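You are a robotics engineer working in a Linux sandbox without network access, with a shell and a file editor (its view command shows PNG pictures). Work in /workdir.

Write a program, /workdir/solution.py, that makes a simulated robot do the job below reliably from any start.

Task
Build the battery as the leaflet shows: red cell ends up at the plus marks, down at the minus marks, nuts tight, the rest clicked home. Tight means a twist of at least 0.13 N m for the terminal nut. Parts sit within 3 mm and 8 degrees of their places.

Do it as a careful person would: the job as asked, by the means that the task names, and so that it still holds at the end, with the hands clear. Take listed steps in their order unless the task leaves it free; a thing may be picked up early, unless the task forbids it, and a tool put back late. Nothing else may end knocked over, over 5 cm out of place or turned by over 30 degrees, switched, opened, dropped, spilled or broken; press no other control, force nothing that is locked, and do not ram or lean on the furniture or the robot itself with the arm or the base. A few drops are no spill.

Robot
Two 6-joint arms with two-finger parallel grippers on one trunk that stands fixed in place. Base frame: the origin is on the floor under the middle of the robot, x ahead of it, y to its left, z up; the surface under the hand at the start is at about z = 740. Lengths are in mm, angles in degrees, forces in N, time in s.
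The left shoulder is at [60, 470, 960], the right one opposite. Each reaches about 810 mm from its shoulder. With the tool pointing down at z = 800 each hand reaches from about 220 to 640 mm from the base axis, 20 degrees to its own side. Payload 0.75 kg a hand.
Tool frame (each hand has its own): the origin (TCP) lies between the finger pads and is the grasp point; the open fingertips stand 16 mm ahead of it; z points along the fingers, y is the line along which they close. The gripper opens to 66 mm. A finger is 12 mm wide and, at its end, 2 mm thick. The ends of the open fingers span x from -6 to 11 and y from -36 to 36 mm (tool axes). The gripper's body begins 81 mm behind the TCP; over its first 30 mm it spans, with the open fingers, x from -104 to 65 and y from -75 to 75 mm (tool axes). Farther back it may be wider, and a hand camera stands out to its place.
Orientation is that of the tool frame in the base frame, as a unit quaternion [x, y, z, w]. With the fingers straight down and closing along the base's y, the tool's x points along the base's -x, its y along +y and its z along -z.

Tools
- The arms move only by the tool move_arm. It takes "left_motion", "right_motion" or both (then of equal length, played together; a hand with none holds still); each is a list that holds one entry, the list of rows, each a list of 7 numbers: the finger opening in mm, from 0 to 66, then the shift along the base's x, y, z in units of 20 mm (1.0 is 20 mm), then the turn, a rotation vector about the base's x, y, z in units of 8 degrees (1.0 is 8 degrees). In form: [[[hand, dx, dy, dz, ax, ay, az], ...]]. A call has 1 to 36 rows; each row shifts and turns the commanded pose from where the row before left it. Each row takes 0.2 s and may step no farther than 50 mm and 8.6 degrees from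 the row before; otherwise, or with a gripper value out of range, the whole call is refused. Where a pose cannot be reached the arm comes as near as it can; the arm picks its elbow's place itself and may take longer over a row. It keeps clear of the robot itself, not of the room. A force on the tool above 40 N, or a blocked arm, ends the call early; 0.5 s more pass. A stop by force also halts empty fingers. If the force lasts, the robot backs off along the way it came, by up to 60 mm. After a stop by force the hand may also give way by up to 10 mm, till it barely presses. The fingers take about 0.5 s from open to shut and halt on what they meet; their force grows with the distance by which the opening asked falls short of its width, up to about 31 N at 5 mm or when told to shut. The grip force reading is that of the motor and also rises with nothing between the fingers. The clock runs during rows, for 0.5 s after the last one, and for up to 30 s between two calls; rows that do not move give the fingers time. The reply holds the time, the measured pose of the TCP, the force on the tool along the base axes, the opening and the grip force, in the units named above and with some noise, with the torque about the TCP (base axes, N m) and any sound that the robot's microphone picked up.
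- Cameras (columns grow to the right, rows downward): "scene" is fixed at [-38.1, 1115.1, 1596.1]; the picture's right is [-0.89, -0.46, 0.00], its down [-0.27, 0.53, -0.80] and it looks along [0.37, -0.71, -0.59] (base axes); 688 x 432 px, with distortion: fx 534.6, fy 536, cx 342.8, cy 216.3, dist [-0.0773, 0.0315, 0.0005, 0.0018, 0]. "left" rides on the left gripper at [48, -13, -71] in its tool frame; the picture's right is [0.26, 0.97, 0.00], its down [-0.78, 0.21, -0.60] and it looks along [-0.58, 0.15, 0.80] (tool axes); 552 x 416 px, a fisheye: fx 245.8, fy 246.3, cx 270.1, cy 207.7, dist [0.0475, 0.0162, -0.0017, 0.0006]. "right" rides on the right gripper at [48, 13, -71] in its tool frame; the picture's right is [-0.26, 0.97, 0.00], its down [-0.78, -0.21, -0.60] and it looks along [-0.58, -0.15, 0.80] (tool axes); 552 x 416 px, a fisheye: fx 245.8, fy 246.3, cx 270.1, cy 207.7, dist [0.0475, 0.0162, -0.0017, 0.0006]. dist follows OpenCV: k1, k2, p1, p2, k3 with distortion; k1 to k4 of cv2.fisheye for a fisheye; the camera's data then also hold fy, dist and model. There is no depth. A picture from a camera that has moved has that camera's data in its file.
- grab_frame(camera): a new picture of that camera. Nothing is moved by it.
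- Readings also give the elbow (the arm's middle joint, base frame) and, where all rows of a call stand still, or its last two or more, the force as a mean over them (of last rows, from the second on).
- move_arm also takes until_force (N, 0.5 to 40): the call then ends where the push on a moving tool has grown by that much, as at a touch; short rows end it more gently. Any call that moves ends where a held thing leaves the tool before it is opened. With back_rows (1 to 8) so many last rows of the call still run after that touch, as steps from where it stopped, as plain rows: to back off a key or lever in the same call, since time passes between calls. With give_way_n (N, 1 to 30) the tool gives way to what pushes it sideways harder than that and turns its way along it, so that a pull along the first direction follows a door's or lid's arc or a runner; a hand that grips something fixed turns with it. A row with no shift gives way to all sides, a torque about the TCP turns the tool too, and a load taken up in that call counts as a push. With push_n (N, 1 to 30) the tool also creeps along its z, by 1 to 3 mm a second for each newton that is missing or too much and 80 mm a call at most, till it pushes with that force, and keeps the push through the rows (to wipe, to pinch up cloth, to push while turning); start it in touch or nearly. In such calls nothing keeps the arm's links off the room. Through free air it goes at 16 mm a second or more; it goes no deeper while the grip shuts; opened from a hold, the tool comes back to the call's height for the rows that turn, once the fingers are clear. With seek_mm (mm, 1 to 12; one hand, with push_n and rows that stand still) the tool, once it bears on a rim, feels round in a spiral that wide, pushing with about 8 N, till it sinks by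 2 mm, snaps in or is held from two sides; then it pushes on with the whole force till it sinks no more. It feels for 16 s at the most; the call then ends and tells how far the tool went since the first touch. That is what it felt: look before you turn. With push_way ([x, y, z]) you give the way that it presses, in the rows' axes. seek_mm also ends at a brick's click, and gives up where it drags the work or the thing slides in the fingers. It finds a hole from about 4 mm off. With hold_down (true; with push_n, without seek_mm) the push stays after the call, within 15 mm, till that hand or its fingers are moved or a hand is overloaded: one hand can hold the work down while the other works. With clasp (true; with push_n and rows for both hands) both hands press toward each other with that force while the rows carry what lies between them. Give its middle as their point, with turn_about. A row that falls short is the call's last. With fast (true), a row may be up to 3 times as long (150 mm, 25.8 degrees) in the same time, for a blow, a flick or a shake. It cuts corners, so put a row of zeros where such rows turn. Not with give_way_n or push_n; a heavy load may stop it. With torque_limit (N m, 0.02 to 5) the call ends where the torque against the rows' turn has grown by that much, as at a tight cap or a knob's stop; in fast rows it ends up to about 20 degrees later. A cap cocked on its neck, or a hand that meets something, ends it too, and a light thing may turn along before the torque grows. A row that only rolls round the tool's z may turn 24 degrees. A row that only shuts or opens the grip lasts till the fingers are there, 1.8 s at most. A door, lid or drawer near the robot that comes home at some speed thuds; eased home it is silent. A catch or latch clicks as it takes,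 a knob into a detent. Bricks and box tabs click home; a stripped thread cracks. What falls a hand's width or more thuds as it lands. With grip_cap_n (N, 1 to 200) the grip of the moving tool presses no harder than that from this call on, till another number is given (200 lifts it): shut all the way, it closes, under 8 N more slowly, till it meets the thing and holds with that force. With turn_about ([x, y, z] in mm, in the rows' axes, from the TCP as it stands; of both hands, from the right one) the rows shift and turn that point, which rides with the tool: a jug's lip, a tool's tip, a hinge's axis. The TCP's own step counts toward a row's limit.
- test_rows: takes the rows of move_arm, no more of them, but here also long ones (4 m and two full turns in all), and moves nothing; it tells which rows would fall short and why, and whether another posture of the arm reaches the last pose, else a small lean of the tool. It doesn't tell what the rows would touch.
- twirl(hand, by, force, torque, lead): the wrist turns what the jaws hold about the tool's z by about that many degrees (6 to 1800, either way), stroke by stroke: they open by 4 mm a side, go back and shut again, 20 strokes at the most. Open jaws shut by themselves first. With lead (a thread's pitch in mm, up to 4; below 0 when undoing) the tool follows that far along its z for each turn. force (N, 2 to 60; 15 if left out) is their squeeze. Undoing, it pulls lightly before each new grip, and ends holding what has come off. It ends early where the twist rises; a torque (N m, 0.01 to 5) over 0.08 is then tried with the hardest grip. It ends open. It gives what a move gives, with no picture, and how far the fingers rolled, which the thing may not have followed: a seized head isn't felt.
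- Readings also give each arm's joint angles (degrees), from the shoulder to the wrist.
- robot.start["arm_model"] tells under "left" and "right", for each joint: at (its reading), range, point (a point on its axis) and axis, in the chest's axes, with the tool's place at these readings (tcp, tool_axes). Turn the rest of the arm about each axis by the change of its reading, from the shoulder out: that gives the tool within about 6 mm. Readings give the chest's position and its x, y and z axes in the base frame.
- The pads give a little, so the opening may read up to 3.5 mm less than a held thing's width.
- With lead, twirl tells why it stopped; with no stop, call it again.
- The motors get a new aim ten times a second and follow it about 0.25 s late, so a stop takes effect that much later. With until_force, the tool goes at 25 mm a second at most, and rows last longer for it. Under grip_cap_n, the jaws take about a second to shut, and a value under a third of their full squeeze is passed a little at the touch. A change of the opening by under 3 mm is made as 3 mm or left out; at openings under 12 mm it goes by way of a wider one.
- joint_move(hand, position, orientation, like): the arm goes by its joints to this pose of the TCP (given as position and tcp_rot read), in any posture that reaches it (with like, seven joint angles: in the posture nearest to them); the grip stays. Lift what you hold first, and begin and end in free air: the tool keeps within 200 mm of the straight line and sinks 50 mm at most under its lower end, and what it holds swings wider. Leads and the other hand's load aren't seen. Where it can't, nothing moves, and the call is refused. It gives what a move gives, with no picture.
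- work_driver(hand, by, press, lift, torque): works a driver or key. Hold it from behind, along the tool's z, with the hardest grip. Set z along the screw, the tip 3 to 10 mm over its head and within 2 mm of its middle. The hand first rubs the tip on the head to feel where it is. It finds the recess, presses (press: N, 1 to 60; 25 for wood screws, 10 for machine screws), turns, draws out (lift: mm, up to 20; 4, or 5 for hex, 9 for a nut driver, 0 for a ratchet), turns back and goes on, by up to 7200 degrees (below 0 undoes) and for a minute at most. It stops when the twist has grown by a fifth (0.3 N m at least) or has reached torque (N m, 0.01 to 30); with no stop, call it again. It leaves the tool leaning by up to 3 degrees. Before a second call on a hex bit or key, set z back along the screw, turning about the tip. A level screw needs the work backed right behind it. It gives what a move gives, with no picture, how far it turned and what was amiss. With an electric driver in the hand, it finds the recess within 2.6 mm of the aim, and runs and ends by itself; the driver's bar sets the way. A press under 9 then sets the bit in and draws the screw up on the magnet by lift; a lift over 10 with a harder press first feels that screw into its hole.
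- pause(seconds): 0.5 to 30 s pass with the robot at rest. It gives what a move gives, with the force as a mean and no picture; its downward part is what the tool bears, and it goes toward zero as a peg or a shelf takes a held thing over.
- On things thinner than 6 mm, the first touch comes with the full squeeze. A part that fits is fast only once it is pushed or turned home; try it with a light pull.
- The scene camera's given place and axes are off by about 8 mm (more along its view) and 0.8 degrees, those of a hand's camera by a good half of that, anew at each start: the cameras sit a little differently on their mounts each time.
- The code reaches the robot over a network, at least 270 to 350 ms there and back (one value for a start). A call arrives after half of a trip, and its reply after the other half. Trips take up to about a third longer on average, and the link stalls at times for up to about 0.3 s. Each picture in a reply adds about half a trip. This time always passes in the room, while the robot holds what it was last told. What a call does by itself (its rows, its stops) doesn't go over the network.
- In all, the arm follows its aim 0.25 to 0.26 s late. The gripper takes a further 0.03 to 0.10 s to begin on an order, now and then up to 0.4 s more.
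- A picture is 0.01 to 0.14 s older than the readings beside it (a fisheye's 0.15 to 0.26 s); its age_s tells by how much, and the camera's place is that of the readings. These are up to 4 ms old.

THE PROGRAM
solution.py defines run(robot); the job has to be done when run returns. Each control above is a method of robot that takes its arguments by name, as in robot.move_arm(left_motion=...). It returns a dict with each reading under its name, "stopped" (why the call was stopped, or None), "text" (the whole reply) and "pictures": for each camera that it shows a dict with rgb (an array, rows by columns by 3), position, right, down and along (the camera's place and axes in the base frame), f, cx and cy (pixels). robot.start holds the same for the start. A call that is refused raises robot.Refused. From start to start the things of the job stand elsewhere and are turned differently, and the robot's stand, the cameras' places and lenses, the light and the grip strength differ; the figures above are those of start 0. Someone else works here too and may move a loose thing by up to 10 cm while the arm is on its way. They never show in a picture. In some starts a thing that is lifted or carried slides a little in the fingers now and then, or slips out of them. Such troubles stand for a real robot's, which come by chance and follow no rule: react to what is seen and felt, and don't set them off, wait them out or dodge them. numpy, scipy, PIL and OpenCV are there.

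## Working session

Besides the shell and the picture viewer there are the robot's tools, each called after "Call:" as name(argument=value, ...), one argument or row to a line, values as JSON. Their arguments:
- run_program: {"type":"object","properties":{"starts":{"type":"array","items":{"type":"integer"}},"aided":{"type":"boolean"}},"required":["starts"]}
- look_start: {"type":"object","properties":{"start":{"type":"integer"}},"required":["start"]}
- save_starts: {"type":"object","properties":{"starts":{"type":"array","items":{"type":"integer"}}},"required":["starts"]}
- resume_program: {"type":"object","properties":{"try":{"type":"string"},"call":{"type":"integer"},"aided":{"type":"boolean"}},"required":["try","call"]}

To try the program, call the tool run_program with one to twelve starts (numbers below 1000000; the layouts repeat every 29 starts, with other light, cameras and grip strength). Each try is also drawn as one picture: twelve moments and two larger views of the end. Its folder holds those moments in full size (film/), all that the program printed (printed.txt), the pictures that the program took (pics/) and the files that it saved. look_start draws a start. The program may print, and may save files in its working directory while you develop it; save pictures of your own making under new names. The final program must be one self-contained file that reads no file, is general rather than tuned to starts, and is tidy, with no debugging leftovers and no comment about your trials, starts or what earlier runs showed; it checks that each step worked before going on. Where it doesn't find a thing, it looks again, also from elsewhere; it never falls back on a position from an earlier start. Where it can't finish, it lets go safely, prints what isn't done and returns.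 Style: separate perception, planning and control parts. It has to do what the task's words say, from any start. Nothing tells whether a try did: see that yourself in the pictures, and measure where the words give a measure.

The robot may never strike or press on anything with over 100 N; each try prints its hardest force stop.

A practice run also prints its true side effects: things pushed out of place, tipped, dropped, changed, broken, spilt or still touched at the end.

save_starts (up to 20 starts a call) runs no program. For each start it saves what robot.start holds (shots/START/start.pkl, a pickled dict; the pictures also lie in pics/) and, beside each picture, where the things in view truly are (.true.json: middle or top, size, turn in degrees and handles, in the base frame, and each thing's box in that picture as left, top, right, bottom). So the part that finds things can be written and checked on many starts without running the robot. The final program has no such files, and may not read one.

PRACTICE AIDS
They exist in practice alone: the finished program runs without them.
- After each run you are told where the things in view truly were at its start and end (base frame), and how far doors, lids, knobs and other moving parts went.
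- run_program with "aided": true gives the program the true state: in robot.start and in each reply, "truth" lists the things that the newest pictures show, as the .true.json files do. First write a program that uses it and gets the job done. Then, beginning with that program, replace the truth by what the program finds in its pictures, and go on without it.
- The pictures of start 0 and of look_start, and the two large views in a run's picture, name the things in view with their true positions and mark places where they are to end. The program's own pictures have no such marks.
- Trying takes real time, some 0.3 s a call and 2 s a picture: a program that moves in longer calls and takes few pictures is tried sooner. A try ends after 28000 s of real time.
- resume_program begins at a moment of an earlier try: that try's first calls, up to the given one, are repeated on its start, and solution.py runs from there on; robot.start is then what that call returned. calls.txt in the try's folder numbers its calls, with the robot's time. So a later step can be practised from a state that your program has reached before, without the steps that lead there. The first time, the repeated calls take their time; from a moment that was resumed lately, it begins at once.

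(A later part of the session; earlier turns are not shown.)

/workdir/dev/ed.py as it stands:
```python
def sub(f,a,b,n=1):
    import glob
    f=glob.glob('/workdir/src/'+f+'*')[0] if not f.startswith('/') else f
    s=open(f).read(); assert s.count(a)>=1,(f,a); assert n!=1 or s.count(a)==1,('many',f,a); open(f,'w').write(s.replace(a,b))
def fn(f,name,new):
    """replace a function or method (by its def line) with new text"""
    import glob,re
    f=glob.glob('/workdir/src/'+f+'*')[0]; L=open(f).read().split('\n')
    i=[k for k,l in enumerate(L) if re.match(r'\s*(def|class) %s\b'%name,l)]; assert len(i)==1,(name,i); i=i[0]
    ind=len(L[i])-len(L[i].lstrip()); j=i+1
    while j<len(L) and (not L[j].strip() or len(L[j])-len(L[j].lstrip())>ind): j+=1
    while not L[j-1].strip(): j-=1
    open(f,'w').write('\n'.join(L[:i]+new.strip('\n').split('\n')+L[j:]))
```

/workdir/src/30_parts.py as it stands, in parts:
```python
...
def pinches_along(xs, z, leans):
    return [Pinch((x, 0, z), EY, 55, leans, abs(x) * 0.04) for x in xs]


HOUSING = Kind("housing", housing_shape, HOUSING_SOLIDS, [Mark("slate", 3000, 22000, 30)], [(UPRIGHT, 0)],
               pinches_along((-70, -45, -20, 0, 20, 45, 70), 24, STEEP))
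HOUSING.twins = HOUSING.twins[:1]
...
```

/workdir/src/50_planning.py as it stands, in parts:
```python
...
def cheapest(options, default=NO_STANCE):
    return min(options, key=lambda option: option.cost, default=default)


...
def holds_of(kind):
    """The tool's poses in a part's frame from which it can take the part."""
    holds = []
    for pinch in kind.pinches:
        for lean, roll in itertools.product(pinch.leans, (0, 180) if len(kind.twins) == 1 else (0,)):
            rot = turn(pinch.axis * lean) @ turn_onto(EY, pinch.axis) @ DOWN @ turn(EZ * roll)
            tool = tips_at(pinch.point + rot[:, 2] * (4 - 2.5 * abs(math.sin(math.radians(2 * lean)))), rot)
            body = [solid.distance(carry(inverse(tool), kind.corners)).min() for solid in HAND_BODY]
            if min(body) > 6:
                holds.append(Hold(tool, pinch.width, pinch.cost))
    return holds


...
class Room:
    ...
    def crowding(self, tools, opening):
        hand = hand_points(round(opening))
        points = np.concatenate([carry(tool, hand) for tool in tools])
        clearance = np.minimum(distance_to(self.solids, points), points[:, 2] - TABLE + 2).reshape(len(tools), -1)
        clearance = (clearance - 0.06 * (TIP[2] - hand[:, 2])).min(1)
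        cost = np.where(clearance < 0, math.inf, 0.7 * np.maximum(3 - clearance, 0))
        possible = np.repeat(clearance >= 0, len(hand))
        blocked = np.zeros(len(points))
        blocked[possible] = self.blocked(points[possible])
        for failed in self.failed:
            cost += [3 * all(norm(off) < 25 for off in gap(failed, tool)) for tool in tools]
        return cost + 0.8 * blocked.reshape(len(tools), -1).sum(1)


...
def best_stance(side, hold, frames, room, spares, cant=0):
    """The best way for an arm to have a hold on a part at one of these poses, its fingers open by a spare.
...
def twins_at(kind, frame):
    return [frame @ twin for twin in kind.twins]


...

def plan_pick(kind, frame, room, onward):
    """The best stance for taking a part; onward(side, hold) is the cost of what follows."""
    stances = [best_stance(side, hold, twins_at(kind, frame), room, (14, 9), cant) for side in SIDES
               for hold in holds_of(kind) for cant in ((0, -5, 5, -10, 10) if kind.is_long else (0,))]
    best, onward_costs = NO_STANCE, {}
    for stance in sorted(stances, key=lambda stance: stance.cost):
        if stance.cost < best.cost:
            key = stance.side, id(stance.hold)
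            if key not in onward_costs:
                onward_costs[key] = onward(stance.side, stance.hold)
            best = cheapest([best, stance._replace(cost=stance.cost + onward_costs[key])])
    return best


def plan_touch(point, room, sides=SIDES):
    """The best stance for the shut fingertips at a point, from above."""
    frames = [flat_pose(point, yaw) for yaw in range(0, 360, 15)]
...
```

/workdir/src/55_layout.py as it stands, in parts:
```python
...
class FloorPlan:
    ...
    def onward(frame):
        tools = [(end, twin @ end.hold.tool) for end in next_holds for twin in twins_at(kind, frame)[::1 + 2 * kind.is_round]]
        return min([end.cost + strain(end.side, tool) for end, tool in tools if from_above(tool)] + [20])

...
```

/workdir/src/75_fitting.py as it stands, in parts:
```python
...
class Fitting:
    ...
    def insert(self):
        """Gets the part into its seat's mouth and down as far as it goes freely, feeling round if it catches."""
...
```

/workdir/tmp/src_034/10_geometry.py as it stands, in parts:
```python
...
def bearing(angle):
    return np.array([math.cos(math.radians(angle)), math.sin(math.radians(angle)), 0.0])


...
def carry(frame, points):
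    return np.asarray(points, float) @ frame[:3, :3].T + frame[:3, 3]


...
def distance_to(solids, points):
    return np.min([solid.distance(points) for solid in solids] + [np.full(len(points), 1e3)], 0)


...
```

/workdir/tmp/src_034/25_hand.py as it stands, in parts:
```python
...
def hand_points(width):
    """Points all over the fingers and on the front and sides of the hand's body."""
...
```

```bash
cd /workdir; cat src/20_vision.py; cat solution.py; cat dev/sup.py dev/held.py dev/pl.py; ls runs | tail -30
```

```text
# ======================================================================================
# PERCEPTION 1: pictures, colours and edge fitting
# ======================================================================================

MAT_COLOUR = np.array([140.0, 180.0, 155.0], np.float32)
SWELL = 0.3

# hue from, hue to, least and most saturation, least and most brightness; the mat sets the white point
COLOURS = {
    "red": (-22, 12, 0.42, 1.1, 0.22, 9),
    "orange": (13, 36, 0.42, 1.1, 0.22, 9),
    "amber": (28, 52, 0.50, 1.1, 0.25, 9),
    "yellow": (38, 74, 0.42, 1.1, 0.20, 9),
    "green": (112, 154, 0.38, 1.1, 0.14, 9),
    "teal": (160, 196, 0.40, 1.1, 0.14, 9),
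    "blue": (203, 245, 0.42, 1.1, 0.18, 9),
    "slate": (168, 290, 0.03, 0.30, 0.33, 0.85),
    "mat": (118, 162, 0.13, 0.36, 0.30, 9),
    "white": (-999, 999, -1, 0.17, 0.66, 9),
    "steel": (-999, 999, -1, 0.11, 0.42, 9),
    "dark": (-999, 999, -1, 1.1, -1, 0.30),
}


def ramp(x, edge, width):
    return np.clip((x - edge) / width + 0.5, 0, 1)


def hsv_of(rgb):
    flat = np.ascontiguousarray(rgb, np.float32).reshape(-1, 1, 3) / 255.0
    hsv = cv2.cvtColor(flat, cv2.COLOR_RGB2HSV).reshape(rgb.shape)
    return np.where(hsv[..., 0] > 300, hsv[..., 0] - 360, hsv[..., 0]), hsv[..., 1], hsv[..., 2]


def likeness(hsv, colour):
    """How much (0 to 1) each pixel looks like the named colour."""
    hue, sat, val = hsv
    h0, h1, s0, s1, v0, v1 = COLOURS[colour]
    return (ramp(hue, h0, 8) * ramp(-hue, -h1, 8) * ramp(sat, s0, 0.14) * ramp(-sat, -s1, 0.1)
            * ramp(val, v0, 0.1) * ramp(-val, -v1, 0.16))


def shade(rgb, kind):
    """A value for each pixel that falls by 1 or more across a clear edge of this kind."""
    if kind in ("hole", "bright"):
        return np.log(rgb.sum(-1) + 20) * (-1.4 if kind == "hole" else 4.0)
    if kind == "warm":
        return 14 * (rgb[..., 0] - rgb[..., 1]) / (rgb.sum(-1) + 90)
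    return -5 * hsv_of(rgb)[1] if kind == "pale" else likeness(hsv_of(rgb), kind)


def mat_colour(rgb):
    """The colour that the green mat has in a raw picture; None if little of it shows."""
    pixels = rgb[::4, ::4].reshape(-1, 3).astype(np.float32) + 1
    logs = np.log(pixels)
    a, b = logs[:, 1] - logs[:, 0], logs[:, 1] - logs[:, 2]
    green = (a + b > 0.17) & (a > 0) & (a < 0.6) & (b > -0.1) & (b < 0.35) & (pixels[:, 1] > 60)
    counts, a_edges, b_edges = np.histogram2d(a[green], b[green], 40, ((0, 0.8), (-0.3, 0.5)))
    i, j = np.unravel_index(cv2.GaussianBlur(counts, (0, 0), 1.2).argmax(), counts.shape)
    mat = green & (np.abs(a - a_edges[i] - 0.01) < 0.06) & (np.abs(b - b_edges[j] - 0.01) < 0.06)
    return np.median(pixels[mat], 0) if mat.mean() > 0.08 else None


class View:
    """A colour-balanced picture, its lens, the camera's pose and the bodies that block its sight."""

    def __init__(self, picture, eye, mat, blinds=(), side=None, motors=None):
        self.eye, self.blinds, self.layers = eye, list(blinds), {}
        self.side, self.motors = side, motors
        self.rgb = cv2.GaussianBlur(picture["rgb"].astype(np.float32) * (MAT_COLOUR / mat), (0, 0), 0.6)
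        self.focal = np.array([picture["f"], picture.get("fy", picture["f"])])
        self.centre = np.array([picture["cx"], picture["cy"]])
        self.dist = np.asarray(picture["dist"], float)
        self.fisheye = picture["model"] == "fisheye"
        self.size = np.array(self.rgb.shape[1::-1])

    def hsv(self):
        return hsv_of(self.rgb)

    def without_picture(self):
        bare = copy.copy(self)
        bare.rgb, bare.hsv, bare.layers = None, None, None
        return bare

    def layer(self, kind):
        """A blurred map that is high on the inner side of edges of this kind."""
        if kind not in self.layers:
            raw = self.rgb / 100 if kind == "any" else shade(self.rgb, kind) * (1 if kind in COLOURS else 0.6)
            self.layers[kind] = cv2.GaussianBlur(raw.astype(np.float32), (0, 0), 1.2)
        return self.layers[kind]

    def lens(self, p):
        """Pixels of points given in the camera's frame."""
        k = self.dist
        if self.fisheye:
            radial = np.maximum(np.hypot(p[..., 0], p[..., 1]), 1e-9)
            angle = np.arctan2(radial, p[..., 2])
            a2 = np.minimum(angle * angle, 3.0)
            xy = p[..., :2] * (angle * (1 + a2 * (k[0] + a2 * (k[1] + a2 * (k[2] + a2 * k[3])))) / radial)[..., None]
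        else:
            x, y = p[..., 0] / p[..., 2], p[..., 1] / p[..., 2]
            r2 = x * x + y * y
            swell = 1 + r2 * (k[0] + r2 * (k[1] + r2 * k[4]))
            xy = np.stack([x * swell + 2 * k[2] * x * y + k[3] * (r2 + 2 * x * x),
                           y * swell + k[2] * (r2 + 2 * y * y) + 2 * k[3] * x * y], -1)
        return xy * self.focal + self.centre

    def project(self, points):
        return self.lens(carry(inverse(self.eye), points))

    def rays(self, pixels):
        """Unit directions, in the outer frame, of n x 2 pixels."""
        flat = ((np.asarray(pixels, float) - self.centre) / self.focal).reshape(-1, 1, 2)
        undo = cv2.fisheye.undistortPoints if self.fisheye else cv2.undistortPoints
        xy = undo(flat, np.eye(3), self.dist).reshape(-1, 2)
        return unit(np.column_stack([xy, np.ones(len(xy))])) @ self.eye[:3, :3].T

    def on_level(self, pixels, z):
        """Where the rays of these pixels meet the level plane at height z."""
        rays = self.rays(pixels)
        return self.eye[:3, 3] + rays * ((z - self.eye[2, 3]) / np.minimum(rays[:, 2:], -1e-3))

    def inside(self, pixels, border=4):
        within = ((pixels > border) & (pixels < self.size - 1 - border)).all(-1)
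        if self.fisheye:
            within &= np.linalg.norm(pixels - self.size / 2, axis=-1) < 0.505 * self.size[0] - border
        return within

    def sees(self, points, others=(), margin=1.0):
        """Which points lie in the picture with nothing in front of them."""
        seen = self.inside(self.project(points))
        for solid in self.blinds + list(others):
            seen &= ~solid.hides(self.eye[:3, 3], points, margin)
        return seen

    def sample(self, pixels, image=None):
        image = self.rgb if image is None else image
        flat = pixels.reshape(-1, 2).astype(np.float32)
        rows = np.concatenate([flat, np.zeros((512 - len(flat) % 512, 2), np.float32)]).reshape(-1, 512, 2)
        values = cv2.remap(image, rows, None, cv2.INTER_LINEAR, borderMode=cv2.BORDER_REPLICATE)
        return values.reshape(-1, *image.shape[2:])[:len(flat)].reshape(*pixels.shape[:-1], *image.shape[2:])


class Edges:
    """Points on a body's edges: place, direction along and across (outward), and the kind of contrast.

    A kind is the colour on the inner side; "hole" is darker inside, "bright" lighter, "pale" greyer,
    "warm" redder. A kind with a question mark is only preferred: a shiny face mirrors what is near it.
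    """

    def __init__(self, points=None, along=None, across=None, kind="any"):
        self.points = np.zeros((0, 3)) if points is None else np.asarray(points, float)
        self.along = np.broadcast_to(np.zeros(3) if along is None else along, self.points.shape)
        self.across = np.broadcast_to(np.zeros(3) if across is None else across, self.points.shape)
        self.kinds = np.broadcast_to(np.asarray(kind, "U8"), len(self.points))

    def __len__(self):
        return len(self.points)

    def __getitem__(self, keep):
        return Edges(self.points[keep], self.along[keep], self.across[keep], self.kinds[keep])

    def __add__(self, other):
        return Edges(*(np.concatenate([getattr(self, name), getattr(other, name)])
                       for name in ("points", "along", "across", "kinds")))

    def moved(self, frame):
        rot = frame[:3, :3].T
        return Edges(carry(frame, self.points), self.along @ rot, self.across @ rot, self.kinds)

    def unhidden(self, eye, solids, margin=-0.4):
        keep = np.ones(len(self), bool)
        for solid in solids:
            keep &= ~solid.hides(eye, self.points, margin)
        return self[keep]

    def in_picture(self, view):
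        """Pixels and outward pixel normals of edges given in the view's outer frame."""
        pixels = view.project(self.points)
        along = unit(view.project(self.points + 0.1 * self.along) - pixels)
        normals = along[:, ::-1] * [1, -1]
        outward = ((view.project(self.points + 0.1 * self.across) - pixels) * normals).sum(1)
        return pixels, normals * np.where(outward < 0, -1, 1)[:, None]


def line_edges(a, b, across, kind, spacing=2.0):
    a, b = np.asarray(a, float), np.asarray(b, float)
    count = max(2, int(norm(b - a) / spacing))
    shares = (np.arange(count) + 1.0) / (count + 1)
    return Edges(a + shares[:, None] * (b - a), unit(b - a), unit(across), kind)


def ring_edges(centre, radius, kind, count=24, inward=False):
    angles = (np.arange(count) + 0.5) * 2 * np.pi / count
    out = np.column_stack([np.cos(angles), np.sin(angles), np.zeros(count)])
    return Edges(centre + radius * out, np.cross(EZ, out), -out if inward else out, kind)


def frame_edges(xs, ys, z, kind, spacing=2.0):
    """The four sides of a level rectangle."""
    edges = Edges()
    for end, sign in ((0, -1), (1, 1)):
        edges += line_edges([xs[end], ys[0], z], [xs[end], ys[1], z], sign * EX, kind, spacing)
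        edges += line_edges([xs[0], ys[end], z], [xs[1], ys[end], z], sign * EY, kind, spacing)
    return edges


def rod_sides(eye, x, y, radius, zs, kind, spacing=2.0):
    """The two straight outlines of an upright cylinder, as seen from eye."""
    to_eye = np.array([eye[0] - x, eye[1] - y, 0.0])
    edges = Edges()
    if norm(to_eye) > radius * 1.3:
        for sign in (-1, 1):
            out = bearing(heading(to_eye) + sign * math.degrees(math.acos(radius / norm(to_eye))))
            foot = np.array([x, y, 0.0]) + radius * out
            edges += line_edges(foot + zs[0] * EZ, foot + zs[1] * EZ, out, kind, spacing)
    return edges


def rod_rim(eye, centre, radius, up, kind, count=24, near_kind=None):
    """The rim of an upright cylinder's end (up: 1 top, -1 bottom) where it is outline, else as near_kind."""
    ring = ring_edges(np.asarray(centre, float), radius, kind, count)
    facing = (unit(eye - ring.points) * ring.across).sum(1)
    if (eye[2] - centre[2]) * up > 0:
        edges = ring[facing < 0.03]
        if near_kind:
            edges += ring_edges(np.asarray(centre, float), radius, near_kind, count)[facing > 0.12]
        return edges
    return Edges(ring.points, ring.along, ring.across + up * EZ, kind)[facing > 0.03]


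def rod_edges(eye, radius, zs, kind, count=24, near_kind=None):
    """The whole outline of a cylinder round the z axis."""
    return (rod_sides(eye, 0, 0, radius, zs, kind) + rod_rim(eye, zs[0] * EZ, radius, -1, kind, count, near_kind)
            + rod_rim(eye, zs[1] * EZ, radius, 1, kind, count, near_kind))


def bore_edges(eye, x, y, radius, zs, kind, count=18):
    """The outline of what shows through a round hole."""
    edges = Edges()
    for z, other in (zs, zs[::-1]):
        ring = ring_edges(np.array([x, y, z]), radius, kind, count, inward=True)
        through = ring.points + (eye - ring.points) * (other - z) / (eye[2] - z + 1e-6)
        edges += ring[np.hypot(through[:, 0] - x, through[:, 1] - y) < radius + 0.1]
    return edges


def box_edges(eye, xs, ys, zs, kind, crease=None, spacing=2.0):
    """The outline of a box as seen from eye; with crease, also the edges between two visible faces."""
    limits = np.array([xs, ys, zs], float)
    faces = {(axis, end): (eye[axis] - limits[axis, end]) * (2 * end - 1) for axis in range(3) for end in (0, 1)}
    edges = Edges()
    for first, second in itertools.combinations(faces, 2):
        shown = int(faces[first] > 0) + int(faces[second] > 0)
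        if first[0] == second[0] or not shown or (shown == 2 and not crease):
            continue
        if shown == 2 and min(faces[first], faces[second]) < 0.15 * norm(eye - limits.mean(1)):
            continue
        ends, across = limits.T.copy(), np.zeros(3)
        for axis, end in (first, second):
            ends[:, axis], across[axis] = limits[axis, end], 2 * end - 1
        if shown == 2:
            across[second[0]] = 0
        edges += line_edges(*ends, across, kind if shown == 1 else crease, spacing)
    return edges


def contrast(inner, outer, kinds):
    """How well (0 to 1) the colours on the two sides of each edge suit its kind."""
    suits = np.ones(inner.shape[:-1], np.float32)
    for kind in np.unique(kinds[kinds != "any"]):
        rows, name = kinds == kind, kind.rstrip("?")
        suits[rows] = np.clip(shade(inner[rows], name) - shade(outer[rows], name), 0 if name == kind else 0.5, 1)
    return suits


def search_edges(view, pixels, normals, kinds, reach, lenience):
    """Along each normal, the offset in pixels of the best suited edge, and how sure it is (0 to 1)."""
    offsets = np.arange(-2 * reach - 4, 2 * reach + 4.5) / 2
    line = pixels[:, None] + offsets[None, :, None] * normals[:, None]
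    sideways = (normals[:, ::-1] * [1, -1])[:, None]
    profile = sum(view.sample(line + step * sideways) for step in (-1.2, 0, 1.2)) / 3
    slope = np.linalg.norm(profile[:, 5:-3] - profile[:, 3:-5], axis=-1)
    offsets = offsets[4:-4]
    sure = np.maximum(contrast(profile[:, :-8], profile[:, 8:], kinds), lenience) * slope / (slope + 8)
    peak = np.zeros_like(sure, bool)
    peak[:, 1:-1] = (slope[:, 1:-1] >= slope[:, :-2]) & (slope[:, 1:-1] > slope[:, 2:])
    merit = sure * peak * np.sqrt(slope) * np.exp(-0.5 * (offsets / (0.8 * reach + 0.5))**2)
    best = np.clip(merit.argmax(1), 1, len(offsets) - 2)
    rows = np.arange(len(best))
    before, at, after = (slope[rows, best + k] for k in (-1, 0, 1))
    fine = np.clip(0.5 * (before - after) / np.minimum(before - 2 * at + after, -1e-6), -0.5, 0.5)
    return offsets[best] + 0.5 * fine, (sure * peak)[rows, best]


class Fit:
    """A fitted pose, its covariance in its own frame, and how sure each of the expected edges is there."""

    def __init__(self, frame, covariance, sure=(0.0,)):
        self.pose, self.covariance, self.found = frame, covariance, int(np.count_nonzero(sure))
        self.expected, self.support = len(sure), self.found / len(sure)
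        self.merit = 0.5 * (self.support + float(np.mean(sure))) + 0.0015 * min(self.found, 80)

    def good(self, support=0.55, found=12):
        return self.support >= support and self.found >= found


def best_fit(fits):
    return max(fits, key=lambda fit: fit.merit)


def visible_edges(view, shape, frame, others=()):
    """The edges of a shape at this pose that the view should show, in the shape's own frame.

    Edges that run away from the eye are thinned out as much as they look shortened.
    """
    eye = carry(inverse(frame), view.eye[:3, 3])
    edges = shape(eye)
    lengths = np.linalg.norm(np.cross(edges.along, unit(edges.points - eye)), axis=1)
    edges = edges[np.diff(np.round(np.cumsum(lengths)), prepend=0) > 0]
    return edges[view.sees(carry(frame, edges.points), others)] if len(edges) else edges


def scan(view, shape, frames, shifts, others=()):
    """Tries each pose at each shift; returns the best score and pose."""
    best = (-1.0, frames[0])
    for frame in frames:
        edges = visible_edges(view, shape, frame, others)
        if len(edges) < 6:
            continue
        edges = edges[np.linspace(0, len(edges) - 1, min(len(edges), 90)).astype(int)].moved(frame)
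        normals = edges.in_picture(view)[1]
        pixels = view.project(edges.points[None] + shifts[:, None])
        score = np.zeros(len(shifts))
        for kind in np.unique(edges.kinds):
            rows, layer = edges.kinds == kind, view.layer(kind.rstrip("?"))
            step = (view.sample(pixels[:, rows] - 2.2 * normals[rows], layer)
                    - view.sample(pixels[:, rows] + 2.2 * normals[rows], layer))
            step = np.minimum(np.linalg.norm(step, axis=-1), 0.4) if kind == "any" else np.clip(step, -0.4, 0.8)
            score += step.sum(1) / (len(edges) + 20)
        if score.max() > best[0]:
            best = (float(score.max()), shifted(frame, shifts[score.argmax()]))
    return best


def grid(step, *reaches):
    """Shifts on a regular grid; each reach is a vector out to the grid's border."""
    spans = [np.linspace(-1, 1, 2 * int(math.ceil(norm(reach) / step)) + 1) for reach in reaches]
    return np.array(list(itertools.product(*spans))) @ np.array(reaches, float)


def fit_pose(sights, start, spread, expect=None, reaches=(5, 3, 2), others=(), lenience=0.0):
    """Moves a body from start until its edges lie on those of the pictures.

    sights lists (view, shape) pairs. spread holds the six deviations, or the covariance, of the
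    pose that is expected (start, unless given), in the body's own frame. Blur makes light things
    look a little larger or smaller; that swell is fitted along with the pose. With lenience, edges
    of the wrong colours count a little as well.
    """
    expect = start if expect is None else expect
    spread = np.asarray(spread, float)
    prior = np.eye(7) / SWELL**2
    prior[:6, :6] = np.linalg.inv(spread if spread.ndim == 2 else np.diag(spread**2))
    frame, swell = start, 0.0
    for reach in reaches:
        marks = []
        for view, shape in sights:
            edges = visible_edges(view, shape, frame, others)
            if len(edges):
                pixels, normals = edges.moved(frame).in_picture(view)
                offset, sure = search_edges(view, pixels, normals, edges.kinds, reach, lenience)
                marks.append((view, edges, pixels + offset[:, None] * normals, normals, sure * (sure > 0.2)))
        if not marks:
            return Fit(frame, np.linalg.inv(prior)[:6, :6])
        sure = np.concatenate([mark[4] for mark in marks])
        kinds = np.concatenate([mark[1].kinds for mark in marks])
        swells = np.where(np.isin(kinds, ("hole", "dark", "dark?")), -1.0, kinds != "any")

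        def misses(trial):
            return swell * swells + np.concatenate([((view.project(carry(trial, edges.points)) - at) * normals).sum(1)
                                                    for view, edges, at, normals, _ in marks])

        miss = misses(frame)
        slopes = np.column_stack([(misses(frame @ nudge(0.05 * axis)) - miss) / 0.05 for axis in np.eye(6)] + [swells])
        for scale in (0.6, 0.4, 0.3, 0.25):
            weights = sure / (1 + (miss / (scale * reach))**2)**2 / 0.7**2
            normal = slopes.T @ (weights[:, None] * slopes) + prior
            step = -np.linalg.solve(normal, slopes.T @ (weights * miss) + prior @ np.r_[offset_of(frame, expect), swell])
            frame, swell = frame @ nudge(step[:6]), swell + step[6]
            miss = misses(frame)
    return Fit(frame, np.linalg.inv(normal)[:6, :6], sure * (np.abs(miss) < 1.2))


import sys; sys.path.insert(0,'/workdir/dev')
import tr
def run(robot): tr.whole(robot)
"""support statistics by tag and kind from logs"""
import sys,glob,re,collections,numpy as np
D=collections.defaultdict(list)
for r in sys.argv[1:]:
  for f in sorted(glob.glob(f'/workdir/runs/{r}*/log.txt')):
    for l in open(f):
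        m=re.match(r'\s+#(\d+) (\w+) (\w+) s(\d+) sup ([\d.]+) (\d+) \[(.*?)\](?: err \[(.*?)\] tilt (\d+)/(\d+))?',l)
        if m:
            e=np.array(m[8].split(),float) if m[8] else np.array([99.]*3)
            if m[2] in('look','again') and np.linalg.norm(e)>25: continue
            k=m[3]+('-' if m[3]=='cell' and m[9] and int(m[9])>60 else '')
            D[m[2],k].append((float(m[5]),int(m[6]),f.split('/')[-2].replace('_start',':'),m[4]))
for k,v in sorted(D.items()):
    v.sort(); s=np.array([x[0] for x in v])
    print('%-8s %-8s n=%3d min %.2f p10 %.2f med %.2f'%(*k,len(v),s[0],np.percentile(s,10),np.median(s)),' '.join('%s/%s=%.2f'%(x[2],x[3],x[0]) for x in v[:3] if x[0]<.6))
"""replay in-hand fits with true and disturbed priors"""
from tr import *
import sys,glob
def all_shots(pats):
    for p in pats:
        for d in sorted(glob.glob(f'/workdir/runs/{p}*/shots.pkl')):
            r=d.split('/')[-2]; S=pickle.load(open(d,'rb'))
            for i,s in enumerate(S): yield r,i,s
def view_of(s):
    p=dict(s['pic']); p['rgb']=cv2.imdecode(p['rgb'],1) if p['rgb'].ndim<3 else p['rgb']
    return View(p,s['tool']@s['mount'],s['mat'] if s['mat'] is not None else MAT_COLOUR,placed(finger_solids(s['width']),s['tool']),s['side'],s['motors'])
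def truth_of(s,kind,F):
    T=[t for t in s['truth'] or [] if NAMES[kind.name] in t['name']]
    m=carry(F,kind.middle); return min(T,key=lambda t:norm(m-t['centre']),default=None)
def differ(kind,A,B):
    d=norm(carry(A,kind.corners[[0,-1]].mean(0))-carry(B,kind.corners[[0,-1]].mean(0)))
    ends=np.array([[0,0,kind.corners[:,2].min()],[0,0,kind.corners[:,2].max()]]) if kind.is_round else kind.corners
    return np.linalg.norm(carry(A,ends)-carry(B,ends),axis=1).max()
def show(v,kind,Fs,t,size=85,scale=1.85):
    c=np.clip(v.project(carry(Fs[0],kind.middle)),size,v.size-size)
    return label(draw(v,[(v.project(carry(F,visible_edges(v,kind.shape,F).points)),col) for F,col in zip(Fs[:2],[(0,0,255),(255,0,255)])],scale,(c[0]-size,c[1]-size,c[0]+size,c[1]+size)),t)
if __name__=='__main__':
    ims=[]
    rng=np.random.default_rng(0); R=collections.defaultdict(list); only=sys.argv[2].split(',') if len(sys.argv)>2 else None
    for r,i,s in all_shots(sys.argv[1].split(',')):
        f=[f for f in s.get('fits',[]) if f[0]=='held']
        if (r=='034_start25' and 130<i<151) or (r=='034_start17' and 116<i<120) or (r=='034_start26' and 154<i<163): continue
        if not f or (only and f[0][1] not in only): continue
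        kind=KINDS[f[0][1]]; v=view_of(s); tool=s['tool']; load=Load(kind,s['load'][1],0)
        fit=fit_in_hand(v,tool,load); F=tool@fit.pose; t=truth_of(s,kind,F)
        te=abs(angle_between(F[:3,2],EZ)-t['tilt']) if t else 0
        key=kind.name+('-' if kind is CELL and load.pose[2,2]>0 else '')
        res=[]
        for k in range(2):
            d=rng.uniform(-1,1,3)*[6,6,15]
            p=shifted(turned_about(fit.pose,turn(EY*d[2]*(0.3 if kind.is_long else 1)),TIP),[d[0],0,d[1]])
            g=fit_in_hand(v,tool,Load(kind,p,0)); res.append((differ(kind,g.pose,fit.pose),g.support))
            if res[-1][0]>2.5 and g.support>.65 and len(ims)<16: ims.append(show(v,kind,[F,tool@g.pose,tool@p],'%s %d %.2f %.2f d%.1f'%(r[9:],i,fit.merit,g.merit,res[-1][0])))
        R[key].append((fit.support,te,res,r[:3]+':'+r[9:]+'/%d'%i,differ(kind,fit.pose,load.pose)))
    for k,L in sorted(R.items()):
        sup=np.array([x[0] for x in L]); res=np.array([y for x in L for y in x[2]])
        print('%-8s n=%3d sup min %.2f p10 %.2f med %.2f | tilt err>3: %s | disturbed: ok %.2f, wrong-with-sup>.7 %.2f, med %.1f'%(k,len(L),sup.min(),np.percentile(sup,10),np.median(sup),
            sum(x[1]>3 for x in L),(res[:,0]<1.5).mean(),((res[:,0]>=2.5)&(res[:,1]>.7)).mean(),np.median(res[:,0])))
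        print('    weak',' '.join('%s=%.2f'%(x[3],x[0]) for x in sorted(L)[:5] if x[0]<.7),'| tilt',' '.join('%s=%.0f'%(x[3],x[1]) for x in L if x[1]>3)[:300])
    if ims: sheet(ims,4)
import sys,glob,re,collections,numpy as np
for r in sys.argv[1:]:
  for f in sorted(glob.glob(f'/workdir/runs/{r}*/log.txt')):
    side='';D=collections.defaultdict(list);last=None;n=0
    for l in open(f):
        m=re.match(r'\s+#\d+ housing (\w+)',l)
        if m: side=m[1]; n=0
        m=re.match(r'\s+#(\d+) place \[(.*)\]',l)
        if m:
            p=np.array(m[2].split(),float)
            if last is not None and int(m[1])-last<=4 and np.abs(p[:2]).max()<9: D[side].append(p[:2])
            last=int(m[1])
        if ' lower ' in l: last=None
    print(f.split('/')[-2],*['%s n=%d rms %s'%(k,len(v),np.sqrt((np.array(v)**2).mean(0)).round(1)) for k,v in D.items()])
023_start25
024_start25
025_start25
026_start25
027_start25
028_start25
029_start25
030_start25
031_start25
032_start25
033_start25
034_start17
034_start25
034_start26
034_start28
035_start17
035_start26
035_start3
036_start0
036_start1
036_start10
036_start11
036_start2
036_start3
036_start4
036_start5
036_start6
036_start7
036_start8
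036_start9
```

View /workdir/start0/pics/000_scene.png

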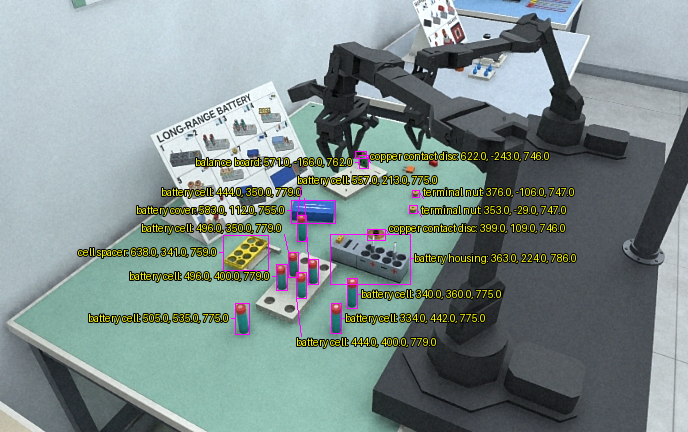

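```bash
cd /workdir; ls shots | tr '\n' ' '; ls shots/0 shots/0/pics; python3 - <<'E'
import json,glob
for s in range(29):
    T={}
    for f in glob.glob(f'/workdir/shots/{s}/**/*.true.json',recursive=True):
        d=json.load(open(f))
        for t in (d if isinstance(d,list) else d.get('things',[])):
            if 'housing' in t['name']: T=t
    print(s,T.get('centre'),T.get('yaw'))
print(T)
E
grep -h " here \| stance " runs/036_*/log.txt | cut -c1-250
```

```text
0 1 10 11 12 13 14 15 16 17 18 19 2 20 21 22 23 24 25 26 27 28 3 4 5 6 7 8 9 shots/0:
pics
start.pkl

shots/0/pics:
000_left.json
000_left.png
000_left.true.json
000_right.json
000_right.png
000_right.true.json
000_scene.json
000_scene.png
000_scene.true.json
0 [363.0, 224.0, 786.0] 1.0
1 [603.0, 107.0, 786.0] 166.0
2 [583.0, -94.0, 786.0] -170.0
3 [499.0, -34.0, 786.0] -169.0
4 [587.0, 79.0, 786.0] -70.0
5 [345.0, 4.0, 786.0] -9.0
6 [580.0, 41.0, 786.0] 28.0
7 [560.0, 75.0, 786.0] -153.0
8 [475.0, 4.0, 786.0] -171.0
9 [612.0, 57.0, 786.0] 66.0
10 [485.0, 160.0, 786.0] -100.0
11 [562.0, 14.0, 786.0] 88.0
12 [350.0, 134.0, 786.0] 27.0
13 [487.0, 151.0, 786.0] -15.0
14 [349.0, 144.0, 786.0] 99.0
15 [358.0, 31.0, 786.0] 178.0
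16 [567.0, 33.0, 786.0] -47.0
17 [526.0, -2.0, 786.0] -107.0
18 [525.0, 92.0, 786.0] -157.0
19 [320.0, 21.0, 786.0] -171.0
20 [364.0, 79.0, 786.0] 136.0
21 [570.0, -20.0, 786.0] 133.0
22 [412.0, 47.0, 786.0] 111.0
23 [555.0, -2.0, 786.0] -173.0
24 [380.0, 28.0, 786.0] 0.0
25 [383.0, 101.0, 786.0] 170.0
26 [430.0, 28.0, 786.0] -2.0
27 [595.0, 161.0, 786.0] -131.0
28 [418.0, 76.0, 786.0] -164.0
{'name': 'battery housing', 'centre': [418.0, 76.0, 786.0], 'size': [182.0, 55.0, 92.0], 'yaw': -164.0, 'tilt': 0, 'foot_top_z': [740.0, 832.0], 'box': [159, 74, 219, 184]}
  #59 here 157.6 sites 4641 [(np.float64(14.7), array([280.,  30.]), 80, []), (np.float64(14.8), array([290.,  30.]), 70, []), (np.float64(14.9), array([290.,  30.]), 80, [])]
  #59 stance 0.7 left [1.0 0.0 0.0 361.2 0.0 -1.0 0.0 226.1 0.0 0.0 -1.0 776.0 0.0 0.0 0.0 1.0]
  #59 here 288.5 sites 4632 [(np.float64(15.3), array([300., -20.]), -70, []), (np.float64(15.4), array([300., -20.]), -60, []), (np.float64(15.5), array([310., -20.]), -60, [])]
  #59 stance inf None None
  #97 here 300.8 sites 4635 [(np.float64(9.5), array([300., -30.]), -70, []), (np.float64(9.6), array([300., -30.]), -60, []), (np.float64(9.7), array([310., -30.]), -60, [])]
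  #97 stance inf None None
  #135 here 288.4 sites 4628 [(np.float64(9.5), array([300., -30.]), -70, []), (np.float64(9.6), array([300., -30.]), -60, []), (np.float64(9.8), array([290., -30.]), -70, [])]
  #135 stance 9.3 left [0.9 -0.3 0.2 563.7 -0.3 -1.0 -0.1 130.1 0.2 0.0 -1.0 776.0 0.0 0.0 0.0 1.0]
  #59 here 198.7 sites 4178 [(np.float64(18.8), array([320., -10.]), -40, ['disc', 'cover']), (np.float64(19.3), array([310., -10.]), -50, ['disc', 'cover']), (np.float64(19.5), array([320.,   0.]), -40, ['disc', 'cover'])]
  #117 here 232.6 sites 4211 [(np.float64(13.1), array([320., -10.]), -40, []), (np.float64(13.7), array([320., -20.]), -40, []), (np.float64(13.8), array([310., -10.]), -50, [])]
  #117 stance 1.3 left [-0.2 -1.0 0.0 488.4 -1.0 0.2 0.0 161.0 0.0 0.0 -1.0 776.0 0.0 0.0 0.0 1.0]
  #57 here 188.0 sites 4596 [(np.float64(14.7), array([280., -60.]), -80, []), (np.float64(14.7), array([280., -30.]), -70, []), (np.float64(14.8), array([290., -60.]), -70, [])]
  #57 stance 12.7 right [-0.0 -1.0 0.2 555.8 -1.0 0.1 0.2 -62.3 -0.2 -0.2 -1.0 777.2 0.0 0.0 0.0 1.0]
  #60 here 201.9 sites 4641 [(np.float64(11.0), array([280., -40.]), -80, []), (np.float64(11.0), array([280., -30.]), -80, []), (np.float64(11.1), array([290., -40.]), -80, [])]
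  #60 stance 3.9 right [-0.9 -0.2 0.5 581.2 -0.1 1.0 0.1 -95.2 -0.5 -0.0 -0.9 778.1 0.0 0.0 0.0 1.0]
  #56 here 136.9 sites 4264 [(np.float64(17.0), array([320., -10.]), -40, ['cell']), (np.float64(17.2), array([320., -20.]), -40, ['cell']), (np.float64(17.5), array([310., -20.]), -50, ['cell'])]
  #76 stance 3.1 right [-0.9 -0.2 0.5 496.8 -0.2 1.0 0.1 -40.1 -0.5 -0.0 -0.9 778.1 0.0 0.0 0.0 1.0]
  #59 here 282.1 sites 4608 [(np.float64(11.8), array([310., -20.]), -60, ['cover']), (np.float64(12.1), array([310., -20.]), -50, ['cover']), (np.float64(12.1), array([310., -30.]), -60, ['cover'])]
  #81 stance 8.6 left [-0.3 0.9 0.1 571.3 0.9 0.3 -0.2 145.8 -0.2 0.0 -1.0 777.3 0.0 0.0 0.0 1.0]
  #57 here 45.2 sites 4641 [(np.float64(9.4), array([310., -20.]), -60, []), (np.float64(9.5), array([320., -10.]), -40, []), (np.float64(9.5), array([310., -20.]), -50, [])]
  #57 stance 5.5 left [-1.0 0.1 0.2 304.6 0.1 1.0 -0.0 9.9 -0.2 0.0 -1.0 777.3 0.0 0.0 0.0 1.0]
  #59 here 225.2 sites 4641 [(np.float64(10.2), array([290., -30.]), -70, []), (np.float64(10.3), array([300., -30.]), -70, []), (np.float64(10.4), array([290., -30.]), -80, [])]
  #59 stance inf None None
  #59 here 245.8 sites 3853 [(np.float64(11.4), array([280., -30.]), -80, []), (np.float64(11.6), array([280., -40.]), -80, []), (np.float64(11.9), array([280., -40.]), -90, [])]
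  #59 stance 9.3 right [-0.6 -0.4 0.7 542.2 -0.3 0.9 0.3 57.2 -0.8 -0.0 -0.6 776.1 0.0 0.0 0.0 1.0]
  #56 here 112.0 sites 4641 [(np.float64(11.5), array([320., -20.]), -40, ['disc']), (np.float64(11.7), array([320., -20.]), -50, ['disc']), (np.float64(11.7), array([320., -10.]), -40, ['disc'])]
  #75 stance 3.6 right [0.9 0.2 0.5 459.9 0.1 -1.0 0.1 3.8 0.5 0.0 -0.9 774.4 0.0 0.0 0.0 1.0]
  #59 here 267.9 sites 4639 [(np.float64(17.0), array([270., -50.]), -80, []), (np.float64(17.3), array([280., -30.]), -80, ['disc', 'fuse']), (np.float64(17.5), array([280., -40.]), -80, ['disc', 'fuse'])]
  #59 stance inf None None
```

```bash
cd /workdir/dev; cp -r ../src ../src_036; cat > /tmp/e1.py <<'E'
import sys; sys.path.insert(0,'/workdir/dev')
from ed import *
sub('30_','''               pinches_along((-70, -45, -20, 0, 20, 45, 70), 24, STEEP))''',
'''               pinches_along((-20, 0, 20), 24, STEEP)
               + [Pinch(bearing(way + 90) * 5 + [STUDS[1], 0, 54], bearing(way), 9, (30, 42, 54), 3) for way in range(0, 360, 15)])''')
sub('50_','''            if min(body) > 6:
''','''            beside = distance_to(kind.solids, carry(tool, hand_points(round(pinch.width + 14))))
            if min(body) > 6 and beside.min() > 0.04 * kind.radius:
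''')
fn('50_','plan_pick','''
def plan_pick(kind, frame, room, onward):
    """The best stance for taking a part; onward(side, hold) is the cost of what follows."""
    best, onward_costs = NO_STANCE, {}
    for cants in ((0,), (-5, 5, -10, 10), (-15, 15)):
        if best.cost > PUT_DOWN_COST + 4 * abs(cants[0]) or (kind.is_long and cants[0] > -15):
            stances = [best_stance(side, hold, twins_at(kind, frame), room, (14, 9), cant)
                       for side, hold, cant in itertools.product(SIDES, holds_of(kind), cants)]
            for stance in sorted(stances, key=lambda stance: stance.cost):
                if stance.cost < best.cost:
                    key = stance.side, id(stance.hold)
                    if key not in onward_costs:
                        onward_costs[key] = onward(stance.side, stance.hold)
                    best = cheapest([best, stance._replace(cost=stance.cost + onward_costs[key])])
    return best
''')
sub('50_','''        clearance = np.minimum(distance_to(self.solids, points), points[:, 2] - TABLE + 2).reshape(len(tools), -1)
        clearance = (clearance - 0.06 * (TIP[2] - hand[:, 2])).min(1)
''','''        margin = np.tile(0.06 * (TIP[2] - hand[:, 2]), len(tools))
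        clearance = np.minimum(distance_to(self.solids, points), points[:, 2] - TABLE + 2 - 0.5 * margin) - margin
        clearance = clearance.reshape(len(tools), -1).min(1)
''')
E
python3 /tmp/e1.py; python3 - <<'E'
import sys; sys.path.insert(0,'/workdir/dev')
from lib import *
for k in (HOUSING,)+LOOSE_KINDS: print(k.name,len(holds_of(k)),sum(len(p.leans) for p in k.pinches))
E
ls ../runs/036_start6 ../runs/036_start0
```

```text
housing 151 111
cell 26 26
spacer 63 65
disc 11 13
nut 24 24
cover 60 65
fuse 23 23
board 37 37
cap 26 26
../runs/036_start0:
calls.txt
film
film.png
log.txt
moves.pkl
pics
printed.txt
shots.pkl
solution.py
state_128.pkl.gz
state_175.pkl.gz
state_205.pkl.gz
state_261.pkl.gz
state_314.pkl.gz
state_377.pkl.gz
state_438.pkl.gz
state_499.pkl.gz
state_539.pkl.gz
state_572.pkl.gz
state_59.pkl.gz
state_658.pkl.gz
state_770.pkl.gz
state_84.pkl.gz
state_900.pkl.gz
state_944.pkl.gz

../runs/036_start6:
calls.txt
film
film.png
log.txt
moves.pkl
pics
printed.txt
shots.pkl
solution.py
state_59.pkl.gz
```

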